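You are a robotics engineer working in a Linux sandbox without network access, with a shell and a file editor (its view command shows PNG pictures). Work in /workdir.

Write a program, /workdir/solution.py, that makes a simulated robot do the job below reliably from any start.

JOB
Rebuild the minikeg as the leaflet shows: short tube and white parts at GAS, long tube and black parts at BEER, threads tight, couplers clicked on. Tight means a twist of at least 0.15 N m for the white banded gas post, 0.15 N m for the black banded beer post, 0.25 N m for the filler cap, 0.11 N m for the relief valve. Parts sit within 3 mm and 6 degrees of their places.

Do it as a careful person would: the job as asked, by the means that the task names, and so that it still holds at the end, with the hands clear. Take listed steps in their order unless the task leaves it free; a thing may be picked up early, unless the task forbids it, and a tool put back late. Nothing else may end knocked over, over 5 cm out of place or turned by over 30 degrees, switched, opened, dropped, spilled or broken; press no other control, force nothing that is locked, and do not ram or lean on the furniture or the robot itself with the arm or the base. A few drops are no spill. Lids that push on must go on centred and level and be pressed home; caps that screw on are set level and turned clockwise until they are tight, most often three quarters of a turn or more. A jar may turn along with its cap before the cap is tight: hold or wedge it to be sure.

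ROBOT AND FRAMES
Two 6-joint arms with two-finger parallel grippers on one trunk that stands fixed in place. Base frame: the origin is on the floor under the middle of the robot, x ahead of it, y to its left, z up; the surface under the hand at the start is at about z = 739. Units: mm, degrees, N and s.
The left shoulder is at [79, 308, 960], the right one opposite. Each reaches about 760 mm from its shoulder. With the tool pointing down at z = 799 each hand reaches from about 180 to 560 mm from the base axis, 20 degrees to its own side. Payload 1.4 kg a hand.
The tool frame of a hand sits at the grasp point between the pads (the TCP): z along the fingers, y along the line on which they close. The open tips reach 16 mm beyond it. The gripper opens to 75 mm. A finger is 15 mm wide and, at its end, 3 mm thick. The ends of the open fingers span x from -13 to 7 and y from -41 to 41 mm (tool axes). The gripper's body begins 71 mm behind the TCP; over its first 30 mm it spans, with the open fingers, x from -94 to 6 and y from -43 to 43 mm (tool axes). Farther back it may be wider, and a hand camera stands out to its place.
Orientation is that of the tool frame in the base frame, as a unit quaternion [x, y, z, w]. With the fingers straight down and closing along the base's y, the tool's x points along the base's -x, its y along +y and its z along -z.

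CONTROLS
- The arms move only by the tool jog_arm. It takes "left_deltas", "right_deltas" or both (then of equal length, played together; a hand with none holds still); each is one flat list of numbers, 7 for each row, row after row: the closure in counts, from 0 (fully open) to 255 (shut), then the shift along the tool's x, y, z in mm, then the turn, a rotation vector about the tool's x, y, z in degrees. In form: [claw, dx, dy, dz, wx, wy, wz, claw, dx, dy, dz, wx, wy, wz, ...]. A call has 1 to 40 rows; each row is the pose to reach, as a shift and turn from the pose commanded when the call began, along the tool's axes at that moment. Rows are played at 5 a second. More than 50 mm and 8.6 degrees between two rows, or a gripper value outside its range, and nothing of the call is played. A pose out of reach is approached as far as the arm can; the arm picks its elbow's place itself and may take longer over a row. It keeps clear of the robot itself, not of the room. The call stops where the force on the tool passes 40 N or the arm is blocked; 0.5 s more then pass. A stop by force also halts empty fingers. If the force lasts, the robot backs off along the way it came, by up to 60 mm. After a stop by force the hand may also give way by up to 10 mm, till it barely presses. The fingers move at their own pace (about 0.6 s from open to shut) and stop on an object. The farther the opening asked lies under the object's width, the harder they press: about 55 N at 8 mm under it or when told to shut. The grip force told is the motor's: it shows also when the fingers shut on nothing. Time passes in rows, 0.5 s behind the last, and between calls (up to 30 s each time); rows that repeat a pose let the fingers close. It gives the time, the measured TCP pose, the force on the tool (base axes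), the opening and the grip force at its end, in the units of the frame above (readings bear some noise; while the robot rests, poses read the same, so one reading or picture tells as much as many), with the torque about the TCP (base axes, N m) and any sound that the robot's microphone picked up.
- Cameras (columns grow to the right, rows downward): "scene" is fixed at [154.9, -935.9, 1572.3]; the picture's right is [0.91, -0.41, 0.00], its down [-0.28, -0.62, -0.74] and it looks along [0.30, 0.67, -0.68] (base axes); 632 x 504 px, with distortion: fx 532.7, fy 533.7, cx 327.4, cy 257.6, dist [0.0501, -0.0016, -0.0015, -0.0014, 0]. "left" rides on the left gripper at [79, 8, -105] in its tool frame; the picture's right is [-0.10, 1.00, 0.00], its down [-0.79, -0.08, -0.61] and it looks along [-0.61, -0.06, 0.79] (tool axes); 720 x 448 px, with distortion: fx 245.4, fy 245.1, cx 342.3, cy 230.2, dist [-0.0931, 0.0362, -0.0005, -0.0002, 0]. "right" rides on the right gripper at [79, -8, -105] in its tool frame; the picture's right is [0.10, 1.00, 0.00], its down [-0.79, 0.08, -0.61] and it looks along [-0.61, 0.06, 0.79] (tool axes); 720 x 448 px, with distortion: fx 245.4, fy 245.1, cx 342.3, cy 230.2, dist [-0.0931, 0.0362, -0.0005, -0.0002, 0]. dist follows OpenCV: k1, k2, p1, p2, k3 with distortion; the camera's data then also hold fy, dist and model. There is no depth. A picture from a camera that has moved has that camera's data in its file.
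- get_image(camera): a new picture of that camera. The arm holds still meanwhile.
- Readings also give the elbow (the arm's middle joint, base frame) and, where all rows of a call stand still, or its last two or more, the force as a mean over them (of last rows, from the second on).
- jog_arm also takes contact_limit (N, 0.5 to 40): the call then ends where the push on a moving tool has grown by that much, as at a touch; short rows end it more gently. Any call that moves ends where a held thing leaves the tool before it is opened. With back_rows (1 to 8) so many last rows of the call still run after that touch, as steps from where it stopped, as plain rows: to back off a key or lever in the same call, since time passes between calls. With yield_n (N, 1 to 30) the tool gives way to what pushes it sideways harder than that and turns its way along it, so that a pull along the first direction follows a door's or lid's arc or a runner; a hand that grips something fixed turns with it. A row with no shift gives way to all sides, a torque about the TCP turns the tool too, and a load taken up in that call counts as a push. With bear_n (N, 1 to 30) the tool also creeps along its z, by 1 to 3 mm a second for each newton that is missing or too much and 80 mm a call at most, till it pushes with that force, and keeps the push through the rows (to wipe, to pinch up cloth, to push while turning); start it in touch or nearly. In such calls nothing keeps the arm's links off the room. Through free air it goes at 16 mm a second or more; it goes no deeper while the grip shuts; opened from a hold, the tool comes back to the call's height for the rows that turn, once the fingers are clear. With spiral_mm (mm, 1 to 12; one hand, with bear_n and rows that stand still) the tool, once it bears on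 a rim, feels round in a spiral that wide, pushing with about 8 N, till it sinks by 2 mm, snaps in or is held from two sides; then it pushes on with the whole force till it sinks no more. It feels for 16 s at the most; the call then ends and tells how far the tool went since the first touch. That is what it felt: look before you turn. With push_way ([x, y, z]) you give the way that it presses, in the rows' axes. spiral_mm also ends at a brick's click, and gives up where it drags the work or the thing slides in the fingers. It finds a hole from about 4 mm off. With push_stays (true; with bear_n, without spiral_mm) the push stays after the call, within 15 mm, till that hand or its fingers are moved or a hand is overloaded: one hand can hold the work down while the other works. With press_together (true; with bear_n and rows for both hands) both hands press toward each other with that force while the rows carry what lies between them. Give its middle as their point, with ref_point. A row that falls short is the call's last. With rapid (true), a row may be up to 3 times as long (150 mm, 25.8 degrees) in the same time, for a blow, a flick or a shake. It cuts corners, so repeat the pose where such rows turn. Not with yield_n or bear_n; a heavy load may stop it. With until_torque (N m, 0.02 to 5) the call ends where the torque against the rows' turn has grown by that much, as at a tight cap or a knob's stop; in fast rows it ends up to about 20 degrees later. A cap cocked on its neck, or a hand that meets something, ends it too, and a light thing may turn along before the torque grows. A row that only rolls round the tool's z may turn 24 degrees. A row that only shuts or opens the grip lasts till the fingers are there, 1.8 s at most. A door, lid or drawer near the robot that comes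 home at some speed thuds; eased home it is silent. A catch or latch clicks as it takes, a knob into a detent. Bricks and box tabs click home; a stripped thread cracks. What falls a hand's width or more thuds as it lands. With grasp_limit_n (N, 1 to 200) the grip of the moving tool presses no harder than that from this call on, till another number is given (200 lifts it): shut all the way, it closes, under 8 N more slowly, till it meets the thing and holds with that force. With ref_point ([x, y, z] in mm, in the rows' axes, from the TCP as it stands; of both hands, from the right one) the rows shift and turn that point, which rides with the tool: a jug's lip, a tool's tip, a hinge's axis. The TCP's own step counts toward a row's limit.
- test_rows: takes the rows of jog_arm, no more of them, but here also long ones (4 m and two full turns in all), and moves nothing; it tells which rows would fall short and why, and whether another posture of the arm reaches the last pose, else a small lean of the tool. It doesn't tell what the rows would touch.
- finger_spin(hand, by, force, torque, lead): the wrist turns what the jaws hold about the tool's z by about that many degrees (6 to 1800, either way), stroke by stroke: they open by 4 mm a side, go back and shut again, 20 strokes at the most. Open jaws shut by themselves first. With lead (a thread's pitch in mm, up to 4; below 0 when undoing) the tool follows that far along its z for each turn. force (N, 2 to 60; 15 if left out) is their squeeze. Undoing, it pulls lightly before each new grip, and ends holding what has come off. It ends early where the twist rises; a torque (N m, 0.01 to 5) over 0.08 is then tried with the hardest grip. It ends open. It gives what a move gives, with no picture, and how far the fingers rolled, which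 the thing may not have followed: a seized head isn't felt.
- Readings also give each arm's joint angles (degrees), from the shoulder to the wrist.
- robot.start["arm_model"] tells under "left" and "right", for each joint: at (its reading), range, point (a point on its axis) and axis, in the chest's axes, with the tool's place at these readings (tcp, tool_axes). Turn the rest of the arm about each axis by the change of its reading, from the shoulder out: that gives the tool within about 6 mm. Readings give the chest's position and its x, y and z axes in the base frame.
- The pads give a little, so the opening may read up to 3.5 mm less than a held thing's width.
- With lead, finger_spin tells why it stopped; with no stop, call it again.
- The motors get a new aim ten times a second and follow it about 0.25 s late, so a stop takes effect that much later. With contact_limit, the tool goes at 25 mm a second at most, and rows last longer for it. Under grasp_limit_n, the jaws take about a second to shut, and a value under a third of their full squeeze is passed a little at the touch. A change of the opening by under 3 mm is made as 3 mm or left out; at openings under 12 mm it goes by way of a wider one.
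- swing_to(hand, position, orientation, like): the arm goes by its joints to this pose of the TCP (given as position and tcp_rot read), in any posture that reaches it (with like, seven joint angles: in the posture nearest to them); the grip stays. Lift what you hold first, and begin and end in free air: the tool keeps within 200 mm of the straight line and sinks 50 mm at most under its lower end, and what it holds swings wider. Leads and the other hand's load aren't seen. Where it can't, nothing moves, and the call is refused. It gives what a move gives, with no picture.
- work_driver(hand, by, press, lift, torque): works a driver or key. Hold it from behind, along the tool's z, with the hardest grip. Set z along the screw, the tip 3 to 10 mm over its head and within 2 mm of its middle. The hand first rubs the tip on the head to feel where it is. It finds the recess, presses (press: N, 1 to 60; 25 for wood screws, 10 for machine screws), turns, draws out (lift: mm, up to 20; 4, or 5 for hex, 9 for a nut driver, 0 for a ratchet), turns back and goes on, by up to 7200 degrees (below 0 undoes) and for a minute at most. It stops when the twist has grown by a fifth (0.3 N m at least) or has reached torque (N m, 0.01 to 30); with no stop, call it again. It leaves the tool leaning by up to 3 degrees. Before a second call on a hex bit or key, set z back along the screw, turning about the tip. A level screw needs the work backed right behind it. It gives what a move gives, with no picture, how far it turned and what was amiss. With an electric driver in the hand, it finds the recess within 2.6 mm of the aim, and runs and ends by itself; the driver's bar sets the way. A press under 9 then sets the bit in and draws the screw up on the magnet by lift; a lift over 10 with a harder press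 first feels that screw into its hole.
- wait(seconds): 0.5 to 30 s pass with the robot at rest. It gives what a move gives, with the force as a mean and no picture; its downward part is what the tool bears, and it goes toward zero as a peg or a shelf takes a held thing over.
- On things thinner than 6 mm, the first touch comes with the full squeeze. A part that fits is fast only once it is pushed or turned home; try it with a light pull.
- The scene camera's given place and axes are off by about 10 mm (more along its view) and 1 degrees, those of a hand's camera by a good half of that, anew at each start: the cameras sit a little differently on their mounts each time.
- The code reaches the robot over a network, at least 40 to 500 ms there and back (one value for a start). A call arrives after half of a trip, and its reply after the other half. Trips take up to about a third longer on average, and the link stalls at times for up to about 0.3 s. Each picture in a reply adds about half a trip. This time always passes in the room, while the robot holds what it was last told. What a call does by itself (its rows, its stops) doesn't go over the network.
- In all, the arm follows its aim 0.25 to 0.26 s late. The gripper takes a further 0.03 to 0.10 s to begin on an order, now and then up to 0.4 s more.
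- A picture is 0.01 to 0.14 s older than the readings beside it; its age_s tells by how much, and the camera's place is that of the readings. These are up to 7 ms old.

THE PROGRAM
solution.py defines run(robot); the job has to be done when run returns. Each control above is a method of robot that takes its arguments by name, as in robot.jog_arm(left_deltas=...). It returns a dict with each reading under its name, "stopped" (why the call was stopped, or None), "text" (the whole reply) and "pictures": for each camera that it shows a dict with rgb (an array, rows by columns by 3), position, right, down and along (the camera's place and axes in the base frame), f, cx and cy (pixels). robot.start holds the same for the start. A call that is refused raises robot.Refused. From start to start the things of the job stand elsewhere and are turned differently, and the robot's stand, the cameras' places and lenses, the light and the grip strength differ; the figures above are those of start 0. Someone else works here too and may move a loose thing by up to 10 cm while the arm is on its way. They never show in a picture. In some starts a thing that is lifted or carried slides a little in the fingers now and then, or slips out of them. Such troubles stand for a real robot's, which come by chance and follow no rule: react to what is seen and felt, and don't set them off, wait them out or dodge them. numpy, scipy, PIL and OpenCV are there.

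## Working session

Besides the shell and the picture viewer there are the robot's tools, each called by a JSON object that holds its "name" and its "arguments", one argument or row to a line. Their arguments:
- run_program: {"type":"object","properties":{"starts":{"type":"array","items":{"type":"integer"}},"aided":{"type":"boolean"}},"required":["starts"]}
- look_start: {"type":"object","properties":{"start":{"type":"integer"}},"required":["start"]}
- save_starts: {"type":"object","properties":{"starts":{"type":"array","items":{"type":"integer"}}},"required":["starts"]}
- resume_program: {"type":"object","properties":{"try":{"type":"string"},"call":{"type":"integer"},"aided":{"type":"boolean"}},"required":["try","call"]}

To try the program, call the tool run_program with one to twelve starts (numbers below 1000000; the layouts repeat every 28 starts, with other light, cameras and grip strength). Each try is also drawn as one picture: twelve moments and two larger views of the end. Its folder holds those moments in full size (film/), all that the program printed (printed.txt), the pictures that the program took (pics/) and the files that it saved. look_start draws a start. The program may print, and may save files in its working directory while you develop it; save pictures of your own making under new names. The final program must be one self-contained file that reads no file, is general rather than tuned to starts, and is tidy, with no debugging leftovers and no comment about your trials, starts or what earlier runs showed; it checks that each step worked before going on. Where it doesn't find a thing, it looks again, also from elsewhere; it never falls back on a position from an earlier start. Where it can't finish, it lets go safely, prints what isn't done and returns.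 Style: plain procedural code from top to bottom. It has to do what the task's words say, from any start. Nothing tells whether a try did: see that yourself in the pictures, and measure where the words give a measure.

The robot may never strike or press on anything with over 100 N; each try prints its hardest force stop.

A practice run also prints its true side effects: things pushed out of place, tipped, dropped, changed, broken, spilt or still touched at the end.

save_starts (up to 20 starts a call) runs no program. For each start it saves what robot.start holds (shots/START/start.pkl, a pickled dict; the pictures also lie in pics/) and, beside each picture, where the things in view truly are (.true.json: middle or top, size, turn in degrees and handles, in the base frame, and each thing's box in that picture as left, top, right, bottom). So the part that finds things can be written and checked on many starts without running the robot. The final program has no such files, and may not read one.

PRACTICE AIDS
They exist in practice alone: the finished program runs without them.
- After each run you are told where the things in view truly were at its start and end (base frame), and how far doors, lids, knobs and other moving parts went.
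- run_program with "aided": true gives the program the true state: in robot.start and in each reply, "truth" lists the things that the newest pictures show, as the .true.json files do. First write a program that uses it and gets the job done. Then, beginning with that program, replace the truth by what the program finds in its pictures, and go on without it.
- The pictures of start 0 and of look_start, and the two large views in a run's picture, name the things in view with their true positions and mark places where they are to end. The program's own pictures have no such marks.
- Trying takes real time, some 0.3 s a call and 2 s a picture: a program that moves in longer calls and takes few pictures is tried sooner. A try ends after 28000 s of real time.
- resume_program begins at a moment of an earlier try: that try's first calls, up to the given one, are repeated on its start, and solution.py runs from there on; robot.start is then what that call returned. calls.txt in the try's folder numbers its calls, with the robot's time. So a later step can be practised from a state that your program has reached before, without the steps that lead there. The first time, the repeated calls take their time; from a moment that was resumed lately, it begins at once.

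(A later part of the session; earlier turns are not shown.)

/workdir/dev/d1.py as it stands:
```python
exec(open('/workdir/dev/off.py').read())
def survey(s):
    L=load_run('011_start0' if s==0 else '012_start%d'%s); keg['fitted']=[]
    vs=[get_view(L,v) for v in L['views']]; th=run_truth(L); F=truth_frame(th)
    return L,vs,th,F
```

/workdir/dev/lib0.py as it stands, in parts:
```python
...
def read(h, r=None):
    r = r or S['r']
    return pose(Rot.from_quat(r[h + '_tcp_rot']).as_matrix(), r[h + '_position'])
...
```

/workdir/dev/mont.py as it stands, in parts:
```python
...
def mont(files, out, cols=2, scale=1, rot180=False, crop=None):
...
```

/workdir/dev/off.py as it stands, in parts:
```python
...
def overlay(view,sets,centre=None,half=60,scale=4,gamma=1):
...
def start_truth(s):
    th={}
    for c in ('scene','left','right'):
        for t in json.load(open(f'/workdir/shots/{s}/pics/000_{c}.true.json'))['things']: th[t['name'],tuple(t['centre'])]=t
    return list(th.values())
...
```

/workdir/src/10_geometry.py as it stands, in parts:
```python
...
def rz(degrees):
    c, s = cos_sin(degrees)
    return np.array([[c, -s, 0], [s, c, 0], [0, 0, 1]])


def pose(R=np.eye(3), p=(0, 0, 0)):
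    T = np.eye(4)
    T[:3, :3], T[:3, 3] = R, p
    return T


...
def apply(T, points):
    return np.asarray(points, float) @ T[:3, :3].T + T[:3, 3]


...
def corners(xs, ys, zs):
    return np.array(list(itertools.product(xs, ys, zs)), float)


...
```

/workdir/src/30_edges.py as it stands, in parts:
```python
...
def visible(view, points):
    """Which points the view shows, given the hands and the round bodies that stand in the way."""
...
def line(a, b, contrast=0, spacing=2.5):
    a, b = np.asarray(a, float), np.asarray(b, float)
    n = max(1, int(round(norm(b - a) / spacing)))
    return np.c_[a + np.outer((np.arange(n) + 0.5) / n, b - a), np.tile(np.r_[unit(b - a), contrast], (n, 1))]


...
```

```bash
cd /workdir; cat > tmp/q2.py <<'EOF'
exec(open('/workdir/dev/d1.py').read())
ims=[]
for s in (3,7):
    L,vs,th,F=survey(s)
    t=[t for t in th if t['name']=='leaflet'][0]; print(t); T=F@pose(rz(t['yaw']),t['centre']); h=np.array(t['size'])/2
    C=corners(*[(-a,a) for a in h]); P=np.vstack([line(a,b,0,8)[:,:3] for a in C for b in C if (a!=b).sum()==1])
    vv=sorted(vs,key=lambda v:-visible(v,apply(T,P)).sum())
    for v in [vs[2]]+[v for v in vv if v['name']!='scene'][:2]: ims.append(cv2.resize(overlay(v,[apply(T,P)],scale=1),(640,420)))
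mont(ims,'tmp/a.png',3)
for s in range(28):
    print(s,[(t['name'][:5],t['centre'][:2],t['yaw']) for t in start_truth(s) if t['name'] in('leaflet','tube rack','parts block')])
EOF
OMP_NUM_THREADS=1 python3 tmp/q2.py | cut -c1-200
```

```text
{'name': 'leaflet', 'centre': [738.0, -228.0, 866.0], 'size': [420.0, 193.0, 265.0], 'yaw': -90.0, 'tilt': 0, 'foot_top_z': [733.0, 999.0]}
{'name': 'leaflet', 'centre': [675.0, -296.0, 870.0], 'size': [420.0, 193.0, 265.0], 'yaw': -88.0, 'tilt': 0, 'foot_top_z': [737.0, 1003.0]}
0 [('parts', [424.0, 135.0], -93.0), ('tube ', [548.0, 171.0], -81.0)]
1 [('parts', [427.0, 195.0], -90.0), ('tube ', [601.0, 179.0], -79.0)]
2 [('parts', [486.0, 137.0], -94.0)]
3 [('parts', [369.0, 237.0], -90.0), ('tube ', [454.0, 312.0], -97.0)]
4 [('parts', [366.0, 288.0], -89.0), ('tube ', [484.0, 333.0], -69.0)]
5 [('parts', [392.0, 265.0], -85.0), ('tube ', [482.0, 307.0], -81.0)]
6 [('parts', [368.0, 180.0], -91.0), ('tube ', [479.0, 184.0], -89.0)]
7 [('parts', [370.0, 129.0], -90.0), ('tube ', [479.0, 193.0], -88.0), ('leafl', [675.0, -296.0], -88.0)]
8 [('parts', [365.0, 223.0], -95.0), ('tube ', [471.0, 253.0], -85.0), ('leafl', [622.0, -394.0], -96.0)]
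9 [('parts', [434.0, 184.0], -88.0), ('tube ', [531.0, 185.0], -103.0)]
10 [('parts', [355.0, 102.0], -96.0), ('tube ', [442.0, 102.0], -97.0), ('leafl', [627.0, -483.0], -96.0)]
11 [('parts', [517.0, 87.0], -97.0)]
12 [('parts', [487.0, 221.0], -96.0)]
13 [('parts', [479.0, 119.0], -82.0)]
14 [('parts', [416.0, 214.0], -94.0), ('tube ', [541.0, 203.0], -69.0)]
15 [('parts', [468.0, 205.0], -109.0)]
16 [('parts', [489.0, 112.0], -94.0)]
17 [('parts', [427.0, 207.0], -86.0), ('tube ', [579.0, 215.0], -77.0)]
18 [('parts', [454.0, 93.0], -92.0)]
19 [('parts', [333.0, 117.0], -90.0), ('tube ', [502.0, 148.0], -117.0), ('leafl', [599.0, -514.0], -86.0)]
20 [('parts', [364.0, 181.0], -94.0), ('tube ', [460.0, 171.0], -113.0), ('leafl', [673.0, -408.0], -90.0)]
21 [('parts', [432.0, 192.0], -93.0), ('tube ', [515.0, 207.0], -81.0)]
22 [('parts', [415.0, 259.0], -84.0), ('tube ', [522.0, 303.0], -86.0)]
23 [('parts', [483.0, 79.0], -93.0), ('tube ', [629.0, 120.0], -114.0)]
24 [('parts', [392.0, 236.0], -86.0), ('tube ', [494.0, 255.0], -119.0)]
25 [('parts', [400.0, 131.0], -90.0), ('tube ', [530.0, 156.0], -90.0)]
26 [('parts', [459.0, 189.0], -93.0), ('tube ', [558.0, 193.0], -89.0)]
27 [('parts', [493.0, 212.0], -96.0), ('tube ', [590.0, 283.0], -103.0)]
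```

View /workdir/tmp/a.png

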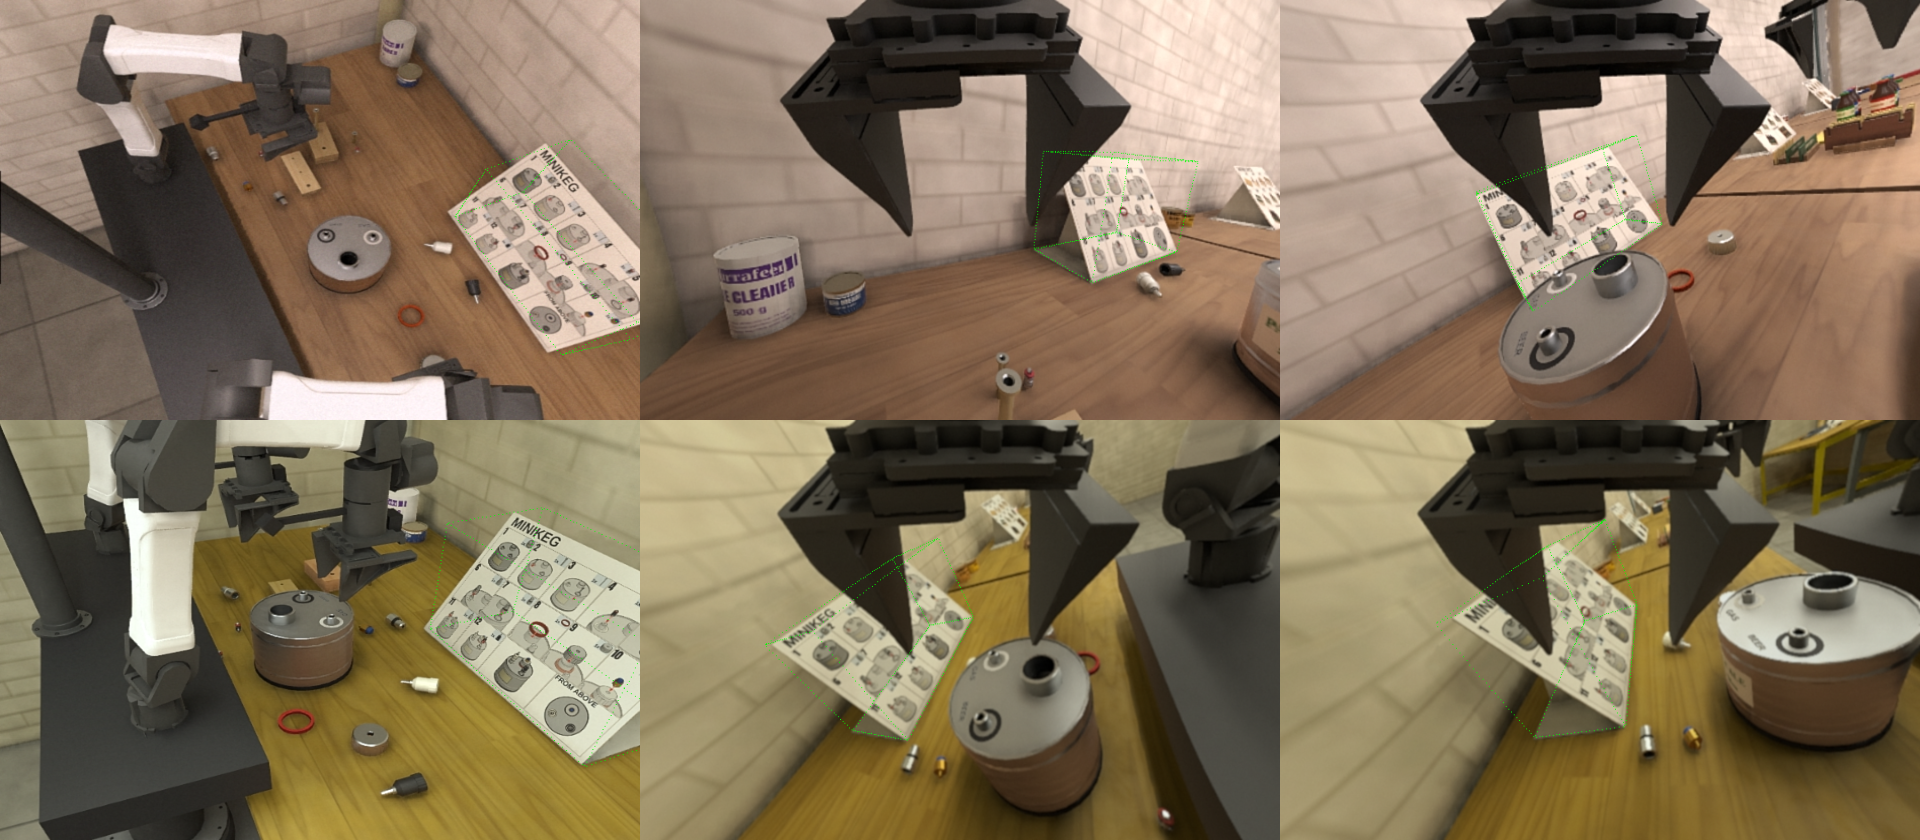

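```bash
cd /workdir && wc -l src/* dev/*.py && cat src/10_geometry.py src/20_hand.py src/30_edges.py
```

```text
   151 src/10_geometry.py
    96 src/20_hand.py
   146 src/30_edges.py
   106 src/35_parts.py
   138 src/40_keg.py
   282 src/50_motion.py
   121 src/60_survey.py
   244 src/70_pick.py
   159 src/80_place.py
    70 dev/ba.py
    28 dev/c1.py
    33 dev/c2.py
     5 dev/d1.py
    20 dev/d2.py
    15 dev/e1.py
    23 dev/e2.py
    24 dev/e3.py
    11 dev/e4.py
    24 dev/e5.py
    12 dev/e6.py
    24 dev/e7.py
     4 dev/ed.py
    60 dev/f1.py
    36 dev/fitk.py
    14 dev/fr.py
   101 dev/harness.py
    36 dev/k1.py
    44 dev/k2.py
   122 dev/lib0.py
     5 dev/m1.py
     7 dev/m2.py
    15 dev/m3.py
    16 dev/m4.py
    10 dev/m5.py
    12 dev/m6.py
    18 dev/mont.py
    17 dev/n1.py
    67 dev/off.py
    12 dev/p1.py
    29 dev/p2.py
    13 dev/p3.py
    25 dev/p4.py
    11 dev/p5.py
    16 dev/plot.py
     5 dev/q.py
    16 dev/r1.py
     6 dev/r2.py
    13 dev/s1.py
    21 dev/s2.py
    35 dev/s3.py
    10 dev/t1.py
    11 dev/v1.py
    17 dev/v2.py
    18 dev/v3.py
    15 dev/v4.py
    16 dev/v5.py
    17 dev/v6.py
    10 dev/vf.py
  2632 total
import itertools

import cv2
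import numpy as np
from scipy.spatial import ConvexHull
from scipy.spatial.transform import Rotation

HANDS = ("left", "right")
OTHER = {"left": "right", "right": "left"}
MIRROR = {"left": -1, "right": 1}
X, Y, Z = np.eye(3)
RANDOM = np.random.default_rng(0)


# ---------------------------------------------------------------- geometry

def unit(v):
    v = np.asarray(v, float)
    return v / (np.linalg.norm(v, axis=-1, keepdims=True) + 1e-12)


def norm(v):
    return np.linalg.norm(v, axis=-1)


def cos_sin(degrees):
    return np.cos(np.radians(degrees)), np.sin(np.radians(degrees))


def rx(degrees):
    c, s = cos_sin(degrees)
    return np.array([[1, 0, 0], [0, c, -s], [0, s, c]])


def ry(degrees):
    c, s = cos_sin(degrees)
    return np.array([[c, 0, s], [0, 1, 0], [-s, 0, c]])


def rz(degrees):
    c, s = cos_sin(degrees)
    return np.array([[c, -s, 0], [s, c, 0], [0, 0, 1]])


def pose(R=np.eye(3), p=(0, 0, 0)):
    T = np.eye(4)
    T[:3, :3], T[:3, 3] = R, p
    return T


def shift(p):
    return pose(p=p)


def inverse(T):
    return pose(T[:3, :3].T, -T[:3, :3].T @ T[:3, 3])


def apply(T, points):
    return np.asarray(points, float) @ T[:3, :3].T + T[:3, 3]


def from_step(step):
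    """The pose for a shift in mm and a rotation vector in degrees."""
    return pose(cv2.Rodrigues(np.radians(np.asarray(step[3:], float)))[0], step[:3])


def to_step(T):
    return np.r_[T[:3, 3], Rotation.from_matrix(T[:3, :3]).as_rotvec(degrees=True)]


def heading(v):
    return np.degrees(np.arctan2(v[1], v[0]))


def angle(a, b):
    return np.degrees(np.arccos(np.clip(unit(a) @ unit(b), -1, 1)))


def wrap(degrees):
    return (degrees + 180) % 360 - 180


def turn_onto(a, b):
    """The least rotation that takes direction a to direction b."""
    return from_step(np.r_[0, 0, 0, unit(np.cross(a, b)) * angle(a, b)])[:3, :3]


def corners(xs, ys, zs):
    return np.array(list(itertools.product(xs, ys, zs)), float)


# ---------------------------------------------------------------- kinematics

# Joint angles are counted as on the right arm; the left arm is its mirror image.
ARM_BASE = {"left": np.array([60, 300, 960.0]), "right": np.array([60, -300, 960.0])}
SHOULDER, UPPER_ARM, FOREARM, FOREARM_BEND, WRIST = 20.0, 264.0, 252.24, 13.76, 74.0
WRIST_TO_TCP = np.array([44.0, 0.0, 166.4])
JOINT_MIN = np.array([-120, -45, 26, -88, -80, -118.0])
JOINT_MAX = np.array([120, 118, 172, 88, 80, 118.0])
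LINK_WEIGHTS = np.array([14.4, 9.6, 4.6, 3.9, 6.9])


def chain(hand, q):
    """The tool's pose, and a point and the axis of each joint."""
    base = rz(q[0])
    shoulder = ARM_BASE[hand] + base[:, 0] * SHOULDER
    elbow = shoulder + base @ ry(q[1])[:, 2] * UPPER_ARM
    wrist = elbow + base @ ry(q[1] + q[2] - FOREARM_BEND)[:, 2] * FOREARM
    link = base @ ry(q[1] + q[2] + q[3])
    cuff = wrist + link[:, 2] * WRIST
    R = link @ rx(q[4]) @ rz(q[5])
    points = np.array([ARM_BASE[hand], shoulder, elbow, wrist, cuff, cuff])
    axes = np.array([Z, base[:, 1], base[:, 1], base[:, 1], link[:, 0], R[:, 2]])
    return pose(R, cuff + R @ WRIST_TO_TCP), points, axes


def forward(hand, q):
    return chain(hand, q)[0]


def within_limits(q, margin):
    return np.all(q > JOINT_MIN + margin) and np.all(q < JOINT_MAX - margin)


def solve(hand, T):
    """Joint angles for a tool pose, or None if the arm is too short."""
    cuff = T[:3, 3] - T[:3, :3] @ WRIST_TO_TCP - ARM_BASE[hand]
    q1 = heading(cuff)
    R = rz(-q1) @ T[:3, :3]
    pitch = np.degrees(np.arctan2(R[0, 2], R[2, 2])) % 360
    q5 = np.degrees(np.arcsin(np.clip(-R[1, 2], -1, 1)))
    q6 = heading((ry(pitch) @ rx(q5)).T @ R[:, 0])
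    c, s = cos_sin(pitch)
    out, up = np.hypot(*cuff[:2]) - SHOULDER - WRIST * s, cuff[2] - WRIST * c
    cosine = (out ** 2 + up ** 2 - UPPER_ARM ** 2 - FOREARM ** 2) / (2 * UPPER_ARM * FOREARM)
    if abs(cosine) >= 1:
        return None
    bend = np.arccos(cosine)
    q2 = np.degrees(np.arctan2(out, up) - np.arctan2(FOREARM * np.sin(bend), UPPER_ARM + FOREARM * cosine))
    q3 = np.degrees(bend) + FOREARM_BEND
    return np.array([q1, q2, q3, pitch - q2 - q3, q5, q6])


def gravity_torque(hand, q):
    T, points, axes = chain(hand, q)
    middles = np.vstack([(points[1:4] + points[2:5]) / 2, points[4] + np.outer([30, 80], T[:3, 2])])
    arms = middles[None] - points[:, None]
    lever = arms[..., 0] * axes[:, 1:2] - arms[..., 1] * axes[:, 0:1]
    return np.triu(lever, -1) @ LINK_WEIGHTS / 1000


# ---------------------------------------------------------------- the hands and where they truly are

CAMERA_MOUNT = {"left": from_step([78.93, 7.53, -103.81, -28.44, -31.41, 91.75]),
                "right": from_step([78.15, -6.80, -104.14, -30.55, -27.73, 81.10])}
# Sections through a finger in tool axes: z, front x, back x, thickness.
FINGER = np.array([[16.3, 4.3, -10.8, 3.4], [6.3, 4.7, -19.8, 4.9], [-3.7, 5.1, -26.5, 6.2], [-13.7, 5.6, -32.9, 7.9],
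                   [-23.7, 6.0, -39.3, 11.8], [-33.7, 6.4, -45.9, 15.4], [-43.7, 6.8, -53.2, 19.2], [-53.7, 7.2, -70.0, 22.6]])
# An arm's errors, six numbers each: joint offsets, joint sag per N m, the step of its foot, the step of its camera.
ERROR_MEAN = np.array([[0, 0, 0, 2.2, 0, 0], [0, 0.04, 0.1, 0.3, 0.3, 0], [0] * 6, [0] * 6])
ERROR_SPREAD = np.array([[1, 1, 1, 2, 2, 2.5], [0.001, 0.02, 0.08, 0.3, 0.3, 0.001], [3, 3, 3, 0.5, 1, 0.01],
                         [3.5, 3.5, 7.5, 0.45, 0.45, 0.45]])
errors = {hand: ERROR_MEAN.copy() for hand in HANDS}


def tool_at(hand, q, error=None):
    """Where the tool truly is when the motors read q."""
    offset, sag, foot, _ = errors[hand] if error is None else error
    return shift(ARM_BASE[hand]) @ from_step(foot) @ shift(-ARM_BASE[hand]) @ forward(hand, q + offset + sag * gravity_torque(hand, q))


def joints_for(hand, T, margin=6.0):
    """What the motors read when the tool truly is at T, or None if that is out of reach."""
    offset, sag, foot, _ = errors[hand]
    q = solve(hand, shift(ARM_BASE[hand]) @ inverse(from_step(foot)) @ shift(-ARM_BASE[hand]) @ T)
    if q is None or not within_limits(q, margin - 8):
        return None
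    q = q - offset - sag * gravity_torque(hand, q - offset)
    return q if within_limits(q, margin) else None


def mount(hand, error=None):
    return CAMERA_MOUNT[hand] @ from_step((errors[hand] if error is None else error)[3])


def finger_piece(first, last, side):
    return np.vstack([corners((front, back), (0, side * thick), [z]) for z, front, back, thick in FINGER[first:last + 1]])


# Convex pieces of a hand: the side of the finger that they ride on (0: none), and their corners.
HAND_PIECES = [(side, piece) for side in (-1, 1) for piece in
               (finger_piece(0, 3, side), finger_piece(3, 7, side), corners((-94, 8), (0, side * 27), (-71, -53)))]
HAND_PIECES += [(0, corners((-94, 8), (-43, 43), (-101, -60))), (0, corners((-74, -14), (-30, 30), (-200, -101))),
                (0, corners((-14, 76), (-11, 11), (-128, -114))), (0, apply(pose(ry(-38), (87.5, 0, -118)), corners((-11, 11), (-19, 19), (-12, 12))))]
HAND_PLANES = [(side, np.unique(ConvexHull(piece).equations.round(5), axis=0)) for side, piece in HAND_PIECES]


def hand_hulls(tool, gap, margin):
    return [(tool @ shift(Y * side * gap / 2), planes, margin) for side, planes in HAND_PLANES]


def finger_outline(hand, gap):
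    """The fingers' edges as the hand's own camera sees them."""
    rows = [line([7.5, MIRROR[hand] * -10 - 8, -60.2], [7.5, MIRROR[hand] * -10 + 8, -60.2], -1, 1.5)] if gap > 70 else []
    for side in (-1, 1):
        z, front, back, thick = FINGER.T
        outer = np.c_[front, side * (gap / 2 + thick), z]
        inner = np.c_[back, side * (gap / 2 + 1.3) + 0 * z, z]
        rows += [line(a, b, -side) for a, b in zip(outer, outer[1:])]
        rows += [line(a, b, side) for a, b in zip(inner, inner[1:-1]) if gap > 30]
        rows.append(line([front[0], side * (gap / 2 + 1.2) - 0.5, z[0]], [front[0], side * (gap / 2 + 1.2) + 0.5, z[0]], -1, 0.3))
    return np.vstack(rows)


def make_view(name, picture, joints, gaps):
    """A picture together with the arms' state when it was taken."""
    U, _, V = np.linalg.svd(np.c_[picture["right"], picture["down"], picture["along"]])
    view = dict(name=name, rgb=picture["rgb"].astype(np.float32), camera=pose(U @ V, picture["position"]), cylinders=[],
                lens={key: np.asarray(picture[key], float) for key in ("f", "fy", "cx", "cy", "dist")}, q=joints, gap=gaps)
    view["faint"] = 2.0 + 0.04 * float(np.median(view["rgb"][::8, ::8]))
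    return place_view(view)


def place_view(view, margin=1.0):
    """Puts the view's camera and the hands that block it where the calibration says they were."""
    view["hulls"] = []
    for hand in HANDS:
        tool = tool_at(hand, view["q"][hand])
        if hand == view["name"]:
            view["camera"] = tool @ mount(hand)
            view["hulls"] += hand_hulls(tool, view["gap"][hand], margin / 2)[:-2]
        else:
            view["hulls"] += hand_hulls(tool, view["gap"][hand], margin)
    return view


def read_joints(hand, readings):
    """The motors' angles, sharpened by the tool pose that is read with them."""
    a, sign = readings[hand + "_joint angles"], MIRROR[hand]
    q = np.array([sign * a[0], a[1], a[3], a[4], sign * (a[5] - 90), sign * a[6]])
    T, points, axes = chain(hand, q)
    J = np.r_[np.radians(np.cross(axes, T[:3, 3] - points)).T, axes.T, np.eye(6)]
    turn = Rotation.from_quat(readings[hand + "_tcp_rot"]) * Rotation.from_matrix(T[:3, :3].T)
    miss = np.r_[readings[hand + "_position"] - T[:3, 3], turn.as_rotvec(degrees=True), np.zeros(6)]
    return q + np.linalg.lstsq(J, miss, rcond=None)[0]


# ---------------------------------------------------------------- fitting outlines to pictures

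def project(lens, camera, points):
    """Pixels of points; those behind the camera land far outside the picture."""
    local = (points - camera[:3, 3]) @ camera[:3, :3]
    depth = np.maximum(local[..., 2], 0.01)
    x, y = local[..., 0] / depth, local[..., 1] / depth
    k1, k2, p1, p2 = lens["dist"][:4]
    r = np.minimum(x * x + y * y, 6)
    scale = 1 + k1 * r + k2 * r * r + 2 * p1 * np.clip(y, -3, 3) + 2 * p2 * np.clip(x, -3, 3)
    return np.stack([lens["cx"] + lens["f"] * (x * scale + p2 * r), lens["cy"] + lens["fy"] * (y * scale + p1 * r)], -1)


def pixels(view, points):
    return project(view["lens"], view["camera"], np.asarray(points, float))


def rays(view, uv):
    lens = view["lens"]
    K = np.array([[lens["f"], 0, lens["cx"]], [0, lens["fy"], lens["cy"]], [0, 0, 1]])
    flat = cv2.undistortPointsIter(np.asarray(uv, float).reshape(-1, 1, 2), K, lens["dist"], None, None, (3, 20, 1e-4))
    return unit(np.c_[flat[:, 0], np.ones(len(flat))] @ view["camera"][:3, :3].T)


def in_frame(view, uv, border=4):
    height, width = view["rgb"].shape[:2]
    return (uv.min(-1) > border) & (uv[..., 0] < width - 1 - border) & (uv[..., 1] < height - 1 - border)


def sample(image, uv, how=cv2.INTER_LINEAR):
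    return cv2.remap(image, np.clip(uv, -9, 3000).astype(np.float32), None, how, borderMode=cv2.BORDER_REPLICATE)


def behind_cylinder(points, eye, radius, low, high):
    """Which points an upright cylinder round the origin hides from the eye."""
    way = eye - points
    rise = np.where(np.abs(way[:, 2]) < 1e-6, 1e-6, way[:, 2])
    a, b = (low - points[:, 2]) / rise, (high - points[:, 2]) / rise
    first, last = np.maximum(np.minimum(a, b), 0), np.minimum(np.maximum(a, b), 1)
    nearest = -(points[:, :2] * way[:, :2]).sum(1) / ((way[:, :2] ** 2).sum(1) + 1e-9)
    nearest = np.clip(nearest, first, last)
    return (last > first) & (norm(points[:, :2] + nearest[:, None] * way[:, :2]) < radius)


def behind_hull(points, eye, planes, margin):
    """Which points a convex body, grown by the margin, hides from the eye."""
    outside = points @ planes[:, :3].T + planes[:, 3] - margin
    rate = (eye - points) @ planes[:, :3].T + 1e-9
    crossing = -outside / rate
    return np.where(rate < 0, crossing, 0).max(1, initial=0) < np.where(rate > 0, crossing, 1).min(1, initial=1)


def visible(view, points):
    """Which points the view shows, given the hands and the round bodies that stand in the way."""
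    eye = view["camera"][:3, 3]
    seen = in_frame(view, pixels(view, points))
    for T, planes, margin in view["hulls"]:
        back = inverse(T)
        seen &= ~behind_hull(apply(back, points), apply(back, eye), planes, margin)
    for T, radius, low, high in view["cylinders"]:
        back = inverse(T)
        seen &= ~behind_cylinder(apply(back, points), apply(back, eye), radius, low, high)
    return seen


def circle(radius, centre=(0, 0, 0), contrast=0, spacing=2.5):
    """Outline rows: point, tangent, contrast (1: darker inside, -1: lighter inside, 0: either)."""
    c, s = cos_sin(np.linspace(0, 360, max(8, int(2 * np.pi * radius / spacing)), endpoint=False))
    return np.c_[np.c_[c, s, 0 * c] * radius + centre, -s, c, 0 * c, np.full(len(c), contrast)]


def line(a, b, contrast=0, spacing=2.5):
    a, b = np.asarray(a, float), np.asarray(b, float)
    n = max(1, int(round(norm(b - a) / spacing)))
    return np.c_[a + np.outer((np.arange(n) + 0.5) / n, b - a), np.tile(np.r_[unit(b - a), contrast], (n, 1))]


def moved_rows(T, rows):
    return np.c_[apply(T, rows[:, :3]), rows[:, 3:6] @ T[:3, :3].T, rows[:, 6]]


def find_edges(view, outline, T, moves, offsets):
    """For each visible outline point: how the moves shift it across the outline, and the edges met on that line."""
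    rows = outline(apply(inverse(T), view["camera"][:3, 3]))
    rows = rows[visible(view, apply(T, rows[:, :3]))]
    if not len(rows):
        return np.zeros((0, len(moves))), np.zeros((0, len(offsets)))
    uv = pixels(view, apply(T, rows[:, :3]))
    along = pixels(view, apply(T, rows[:, :3] + 0.05 * rows[:, 3:6])) - uv
    across = unit(np.c_[-along[:, 1], along[:, 0]])
    shifts = [((pixels(view, apply(T @ from_step(move * 0.01), rows[:, :3])) - uv) * across).sum(1) * 100 for move in moves]
    stride = int(round(1 / (offsets[1] - offsets[0])))
    span = np.linspace(offsets[0] - 0.5, offsets[-1] + 0.5, len(offsets) + stride)
    strip = sample(view["rgb"], uv[:, None] + across[:, None] * span[None, :, None], cv2.INTER_CUBIC)
    change = strip[:, stride:] - strip[:, :-stride]
    grey = change.mean(2)
    either = np.hypot(grey, 1.3 * norm(change - grey[..., None]))
    strength = np.where(rows[:, 6:] == 0, either, np.maximum(grey * rows[:, 6:], 0))
    peaks = np.zeros_like(strength)
    middle = strength[:, 1:-1]
    peaks[:, 1:-1] = middle * ((middle > strength[:, :-2]) & (middle >= strength[:, 2:]))
    return np.array(shifts).T, peaks ** 2 / (peaks ** 2 + view["faint"] ** 2)


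def fit_outline(views, outline, T, moves, reaches, tries=1500):
    """Moves the pose T till its outline lies on edges in the views.

    Each row of moves is one standard deviation of a freedom, in the axes of T; reaches are search widths in pixels.
    Gives the pose, the share of the outline that found an edge, the number of points seen, and the information matrix.
    """
    moves = np.asarray(moves, float)
    x = np.zeros(len(moves))
    for reach in reaches:
        offsets = np.arange(-reach, reach + 0.01, 0.25 if reach <= 4 else 0.5)
        found = [find_edges(view, outline, T @ from_step(x @ moves), moves, offsets) for view in views]
        J, edges = np.vstack([f[0] for f in found]), np.vstack([f[1] for f in found])
        if len(J) < 8:
            return dict(pose=T, match=0.0, points=len(J), information=np.zeros((len(x), len(x))), moved=x)
        index = np.arange(len(J))
        pairs = (J[:, :, None] * J[:, None, :]).reshape(len(J), -1)

        def columns(steps):
            return np.clip(np.rint((steps @ J.T + reach) / (offsets[1] - offsets[0])), 0, len(offsets) - 1).astype(int)

        def merit(steps):
            return np.log(density + 0.25)[index, columns(steps)].sum(1) - ((steps + x) ** 2).sum(1)

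        spread = np.linalg.inv(np.eye(len(x)) + J.T @ J / len(J) * len(x) * 4 / reach ** 2)
        steps = RANDOM.normal(size=(tries if reach > 2 else 1, len(x))) @ np.linalg.cholesky(spread).T
        steps[0] = 0
        for width in (max(reach / 6, 0.8), max(reach / 12, 0.55)):
            kernel = np.exp(-0.5 * ((offsets[:, None] - offsets) / width) ** 2)
            density = edges @ kernel
            target = (edges * offsets) @ kernel / (density + 1e-9)
            steps = steps[np.argsort(-merit(steps))[:24]]
            for _ in range(6):
                at = columns(steps)
                weight = (density / (density + 0.25))[index, at] / (2 * width ** 2)
                H = (weight @ pairs).reshape(-1, len(x), len(x))
                steps = np.linalg.solve(H + np.eye(len(x)), ((weight * target[index, at]) @ J - x)[..., None])[..., 0]
        best = np.argmax(merit(steps))
        x = x + steps[best]
    match = np.minimum(density[index, columns(steps[best])], 1).mean()
    return dict(pose=T @ from_step(x @ moves), match=match, points=len(J), information=H[best], moved=x)
```

```bash
cd /workdir && cat src/35_parts.py src/40_keg.py
```

```text
# ---------------------------------------------------------------- the parts' shapes

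BENCH, STEEL, WHITE, BLACK, RED, BLUE, BRASS = range(7)


def tube_profile(length):
    return [(0, 3, STEEL), (0, 3.8, STEEL), (length - 2, 3.8, STEEL), (length - 2, 7, STEEL), (length, 7, STEEL), (length, 3.2, BLACK)]


def post_profile(colour):
    return [(0, 10, STEEL), (0, 12.9, STEEL), (19, 12.9, STEEL), (19, 11, colour), (25, 11, colour), (25, 9, STEEL),
            (39.5, 9, STEEL), (41, 7.5, STEEL), (41, 3.5, BLACK)]


def coupler_profile(colour):
    return [(0, 10, colour), (0, 14.7, colour), (12, 14.7, colour), (12, 13, colour), (33, 13, colour), (39, 8, colour),
            (39, 5, STEEL), (43, 5, STEEL), (43, 3.5, STEEL), (60, 3.3, STEEL), (60, 2, BLACK)]


# Each part is turned round its z axis and mounted with z up. Rows: z, radius, and the material from there to the next row.
PROFILES = {kind: np.array(rows, float) for kind, rows in {
    "short tube": tube_profile(52), "long tube": tube_profile(130),
    "poppet": [(0, 0, STEEL), (0.4, 2, STEEL), (6, 2, STEEL), (6, 5.5, STEEL), (8.2, 5.4, STEEL), (20.2, 5, RED), (21.5, 5.6, RED),
               (22.8, 3.1, STEEL), (25.5, 3.1, STEEL), (27, 2, STEEL)],
    "gas post": post_profile(WHITE), "beer post": post_profile(BLACK),
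    "ring": [(0, 22, RED), (0, 27.1, RED), (8, 27.1, RED), (8, 22, RED), (0, 22, BENCH)],
    "cap": [(0, 22, STEEL), (0, 26.8, STEEL), (22, 26.8, STEEL), (26, 26, STEEL), (28, 24, STEEL), (28, 5, BLACK)],
    "valve": [(0, 0, BRASS), (0.5, 3.9, BRASS), (8, 3.9, BRASS), (8, 10.4, BRASS), (23, 10.4, BRASS), (23, 8.1, BLUE), (29.5, 8.1, BLUE), (32, 5.5, BLUE)],
    "gas coupler": coupler_profile(WHITE), "beer coupler": coupler_profile(BLACK)}.items()}
# The tilt at which each part lies on its side, and the parts that can safely be stood on end.
LYING_TILT = {"short tube": 86.5, "long tube": 88.5, "poppet": 90, "gas post": 90, "beer post": 90, "valve": 90, "gas coupler": 94, "beer coupler": 94}
STEADY = ("gas post", "beer post", "ring", "cap", "gas coupler", "beer coupler")


def length_of(kind):
    return PROFILES[kind][:, 0].max()


def radius_of(kind):
    return PROFILES[kind][:, 1].max()


def middle_of(kind, T):
    return apply(T, Z * length_of(kind) / 2)


def bounds(kind, T):
    return T @ shift(Z * length_of(kind) / 2), (radius_of(kind), length_of(kind) / 2)


def skin(kind, spacing):
    """Rows of point, outward normal, area and material all over the part's surface."""
    rows, profile = [], PROFILES[kind]
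    if kind != "ring":
        profile = np.vstack([(0, 0, BLACK), profile, profile[-1] * [1, 0, 1]])
    for (z0, r0, material), (z1, r1, _) in zip(profile, profile[1:]):
        length = np.hypot(z1 - z0, r1 - r0)
        count = int(np.ceil(length / spacing))
        for share in (np.arange(count) + 0.5) / max(count, 1):
            r, out = r0 + share * (r1 - r0), circle(1, spacing=spacing / max(r0, r1))[:, :3]
            area = np.full(len(out), length / count * 2 * np.pi * r / len(out))
            rows.append(np.c_[out * r + Z * (z0 + share * (z1 - z0)), unit(out * (z1 - z0) + Z * (r0 - r1)), area, 0 * area + material])
    return np.vstack(rows)


def balls_of(kind, T):
    points = apply(T, skin(kind, 7)[:, :3])
    return np.c_[points, np.ones(len(points))]


def self_hidden(kind, points, eye):
    """Which of these points on the part its own body hides from the eye."""
    z, r, _ = PROFILES[kind].T
    way = eye - points + 1e-9
    share = np.c_[(z - points[:, 2:]) / way[:, 2:], -(points[:, :2] * way[:, :2]).sum(1) / (way[:, :2] ** 2).sum(1)]
    passing = norm(points[:, None, :2] + share[..., None] * way[:, None, :2])
    solid = np.c_[np.tile(r, (len(points), 1)), np.interp(points[:, 2] + share[:, -1] * way[:, 2], z[:z.argmax() + 1], r[:z.argmax() + 1], 0, 0)]
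    return ((share > 1e-6) & (passing < solid - 0.3) & (passing > (r[0] + 0.3 if kind == "ring" else -1))).any(1)


def part_outline(kind):
    """Gives the function that tells the part's outline as seen from an eye in its own frame."""
    z, r, _ = PROFILES[kind].T
    normals = unit(np.c_[np.diff(z), -np.diff(r)])
    spacing = 1.0 + radius_of(kind) / 20
    rims = [circle(radius, Z * height, 0, spacing) for height, radius in zip(z, r)]

    def outline(eye):
        def facing(points, k):
            way = eye - points
            return normals[k, 0] * (unit(points[:, :2]) * way[:, :2]).sum(1) + normals[k, 1] * way[:, 2] > 0

        rows = []
        for k, rim in enumerate(rims):
            sides = [facing(rim[:, :3], j) for j in (k - 1, k) if 0 <= j < len(normals)]
            if r[k] > 0:
                rows.append(rim[np.any(sides, axis=0)])
        for k, (out, up) in enumerate(normals):
            cosine = (r[k] - up * (eye[2] - z[k]) / max(out, 1e-6)) / (norm(eye[:2]) + 1e-6)
            for side in (-1, 1) if out > 0.1 and abs(cosine) < 1 else ():
                way = rz(heading(eye) + side * np.degrees(np.arccos(cosine)))[:, 0]
                rows.append(line(way * r[k] + Z * z[k], way * r[k + 1] + Z * z[k + 1], 0, spacing))
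        rows = np.vstack(rows)
        return rows[~self_hidden(kind, rows[:, :3], eye)]
    return outline

# ---------------------------------------------------------------- the keg, and calibration against it

# The keg's frame lies in the middle of its lid.
GAS, BEER, NECK = np.array([-48.0, -28, 0]), np.array([48.0, -28, 0]), np.array([0, 36.0, 0])
KEG_RADIUS, LID_HEIGHT, STUB_HEIGHT, NECK_HEIGHT = 85.0, 129.0, 15.0, 23.0
# Each fitted part is listed with its kind, its place and the height of its lower end.
keg = dict(pose=None, fitted=[])
sightings = []


def fitted_at(place):
    return [(kind, height) for kind, spot, height in keg["fitted"] if np.array_equal(spot, place)]


def keg_cylinders(T):
    """Upright cylinders that fill the keg and what is fitted to it: pose, radius, lower and upper end."""
    cylinders = []
    for place, radius, top in ((GAS, 8.6, STUB_HEIGHT), (BEER, 8.6, STUB_HEIGHT), (NECK, 22.0, NECK_HEIGHT)):
        steps = [(r, height + z) for kind, height in fitted_at(place) for z, r, _ in PROFILES[kind]]
        reached = 0
        for radius, top in sorted(steps + [(radius, top - 2.5)], reverse=True):
            if top > reached + 3:
                cylinders.append((T @ shift(place), radius, 0, top))
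                reached = top
    return cylinders + [(T, KEG_RADIUS, -LID_HEIGHT, -1)]


def keg_outline(eye):
    rows = [circle(KEG_RADIUS, Z * 1.6, 0, 4)]
    for port, contrast in ((GAS, -1), (BEER, 1)):
        rows += [circle(19, port, contrast), circle(13.5, port, -contrast)]
        if not fitted_at(port):
            rows.append(circle(4.1, port + Z * 12.8, 1))
    rows.append(circle(17.7, NECK + Z * 22, 1))
    for kind, place, height in keg["fitted"]:
        if kind == "cap" or "post" in kind:
            rows.append(moved_rows(shift(place + Z * height), part_outline(kind)(eye - place - Z * height)[::2]))
    rows = np.vstack(rows)
    for T, radius, low, high in keg_cylinders(np.eye(4)):
        rows = rows[~behind_cylinder(rows[:, :3] - T[:3, 3], eye - T[:3, 3], radius - 0.4, low, high - 0.2)]
    return rows


def fit_keg(view, T, spread, reaches, screens=()):
    """The keg's pose as this view alone shows it."""
    fit = fit_outline([dict(view, cylinders=screens)], keg_outline, T, np.diag(spread), reaches)
    fit["information"] = fit["information"] / np.outer(spread, spread)
    return fit


def top_view(view, image, xs, ys, z):
    """The image laid onto a level plane, and where the view shows that plane."""
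    grid = np.stack(np.broadcast_arrays(xs[:, None], ys[None], z), -1)
    uv = pixels(view, grid)
    return sample(image, uv), in_frame(view, uv)


def ring_mean(image, inner, outer):
    r = np.hypot(*np.mgrid[-int(outer):int(outer) + 1, -int(outer):int(outer) + 1])
    kernel = ((r >= inner) & (r <= outer)).astype(np.float32)
    return cv2.filter2D(image, -1, kernel / kernel.sum())


def search_keg(view, lid):
    """Looks for the lid's black ring, white ring and dark neck anywhere on the bench."""
    cell = 2.0
    xs, ys = np.arange(100, 720, cell), np.arange(-450, 400, cell)
    grey = np.log(view["rgb"].mean(2) + 15)
    flat, shown = top_view(view, grey, xs, ys, lid)
    high, _ = top_view(view, grey, xs, ys, lid + 22)
    ring, around = ring_mean(flat, 7, 9.2), ring_mean(flat, 10.5, 13)
    rough = np.sqrt(np.maximum(ring_mean(flat ** 2, 10.5, 13) - around ** 2 + ring_mean(flat ** 2, 7, 9.2) - ring ** 2, 0))
    contrast = (ring - around) / (rough + 0.05)
    hole = ring_mean(high, 11, 16) - ring_mean(high, 0, 7)
    maps = [cv2.dilate(np.clip(m, 0, 1.5) * shown, np.ones((7, 7))) for m in (contrast, -contrast, hole)]
    guesses = []
    for yaw in range(0, 360, 6):
        total = sum(np.roll(m, -np.rint(rz(yaw) @ port / cell)[:2].astype(int), (0, 1)) for m, port in zip(maps, (GAS, BEER, NECK)))
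        total = cv2.blur(total, (5, 5))
        i, j = np.unravel_index(total.argmax(), total.shape)
        guesses.append((total[i, j], yaw, xs[i], ys[j]))
    fits = [fit_keg(view, pose(rz(yaw), (x, y, lid)), [20, 20, 20, 5, 5, 5], (14, 7, 3)) for _, yaw, x, y in sorted(guesses)[-3:]]
    return max(fits, key=lambda fit: fit["match"] * min(fit["points"], 200))


def keg_seen(fit):
    return fit["match"] > 0.55 and fit["points"] > 110


def note_keg(view, fit):
    """Keeps the keg's pose in the camera as a measurement, loosened by the play in the joints."""
    spread = np.linalg.inv(fit["information"] + 1e-4 * np.eye(6)) + np.diag(np.array([0.5, 0.5, 0.5, 0.12, 0.12, 0.12]) ** 2)
    sightings.append(dict(hand=view["name"], q=view["q"][view["name"]], seen=inverse(view["camera"]) @ fit["pose"],
                          weight=np.linalg.cholesky(np.linalg.inv(spread)).T))


def note_fingers(view):
    """Measures the camera's place on its mount by the fingers' outline."""
    hand = view["name"]
    nominal, spread = CAMERA_MOUNT[hand], ERROR_SPREAD[3]
    rows = finger_outline(hand, view["gap"][hand])
    rows = np.c_[apply(inverse(nominal), rows[:, :3]), rows[:, 3:6] @ nominal[:3, :3], rows[:, 6]]
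    alone = dict(view, camera=np.eye(4), hulls=[], cylinders=[])
    fits = [fit_outline([alone], lambda eye: rows, np.eye(4), np.diag(spread), (30, 10, 4, 2)) for _ in range(3)]
    fit = max(fits, key=lambda fit: fit["match"])
    if fit["match"] > 0.5:
        information = fit["information"] / np.outer(spread, spread) / 4
        sightings.append(dict(hand=hand, q=None, seen=fit["pose"], weight=np.linalg.cholesky(information + 1e-6 * np.eye(6)).T))


def calibrate():
    """Finds both arms' errors and the keg's place from all sightings so far."""
    def miss(sighting, values):
        hand, error, place = sighting["hand"], values[:24].reshape(4, 6), values[24:]
        if sighting["q"] is None:
            expected = inverse(from_step(error[3]))
        else:
            expected = inverse(tool_at(hand, sighting["q"], error) @ mount(hand, error)) @ pose(rz(place[3]), place[:3])
        return sighting["weight"] @ to_step(inverse(sighting["seen"]) @ expected)

    x = np.r_[errors["left"].ravel(), errors["right"].ravel(), keg["pose"][:3, 3], heading(keg["pose"][:3, 0])]
    prior = np.r_[np.tile(ERROR_SPREAD.ravel(), 2), np.full(4, 1e3)] ** -2.0
    for turn in range(5):
        H, slope = np.diag(prior), prior * (x - np.r_[np.tile(ERROR_MEAN.ravel(), 2), x[48:]])
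        for sighting in sightings:
            used = np.r_[24 * HANDS.index(sighting["hand"]) + np.arange(24), 48:52]
            r = miss(sighting, x[used])
            if "J" not in sighting or norm(x[used] - sighting["at"]) > 3:
                sighting["at"] = x[used]
                sighting["J"] = np.array([miss(sighting, x[used] + d) - r for d in 1e-3 * np.eye(28)]).T * 1e3
            trust = 1 / (1 + r @ r / 20) if turn else 1.0
            H[np.ix_(used, used)] += trust * sighting["J"].T @ sighting["J"]
            slope[used] += trust * sighting["J"].T @ r
        x = x - np.linalg.solve(H, slope)
    errors["left"], errors["right"] = x[:48].reshape(2, 4, 6)
    keg["pose"] = pose(rz(x[51]), x[48:51])
```

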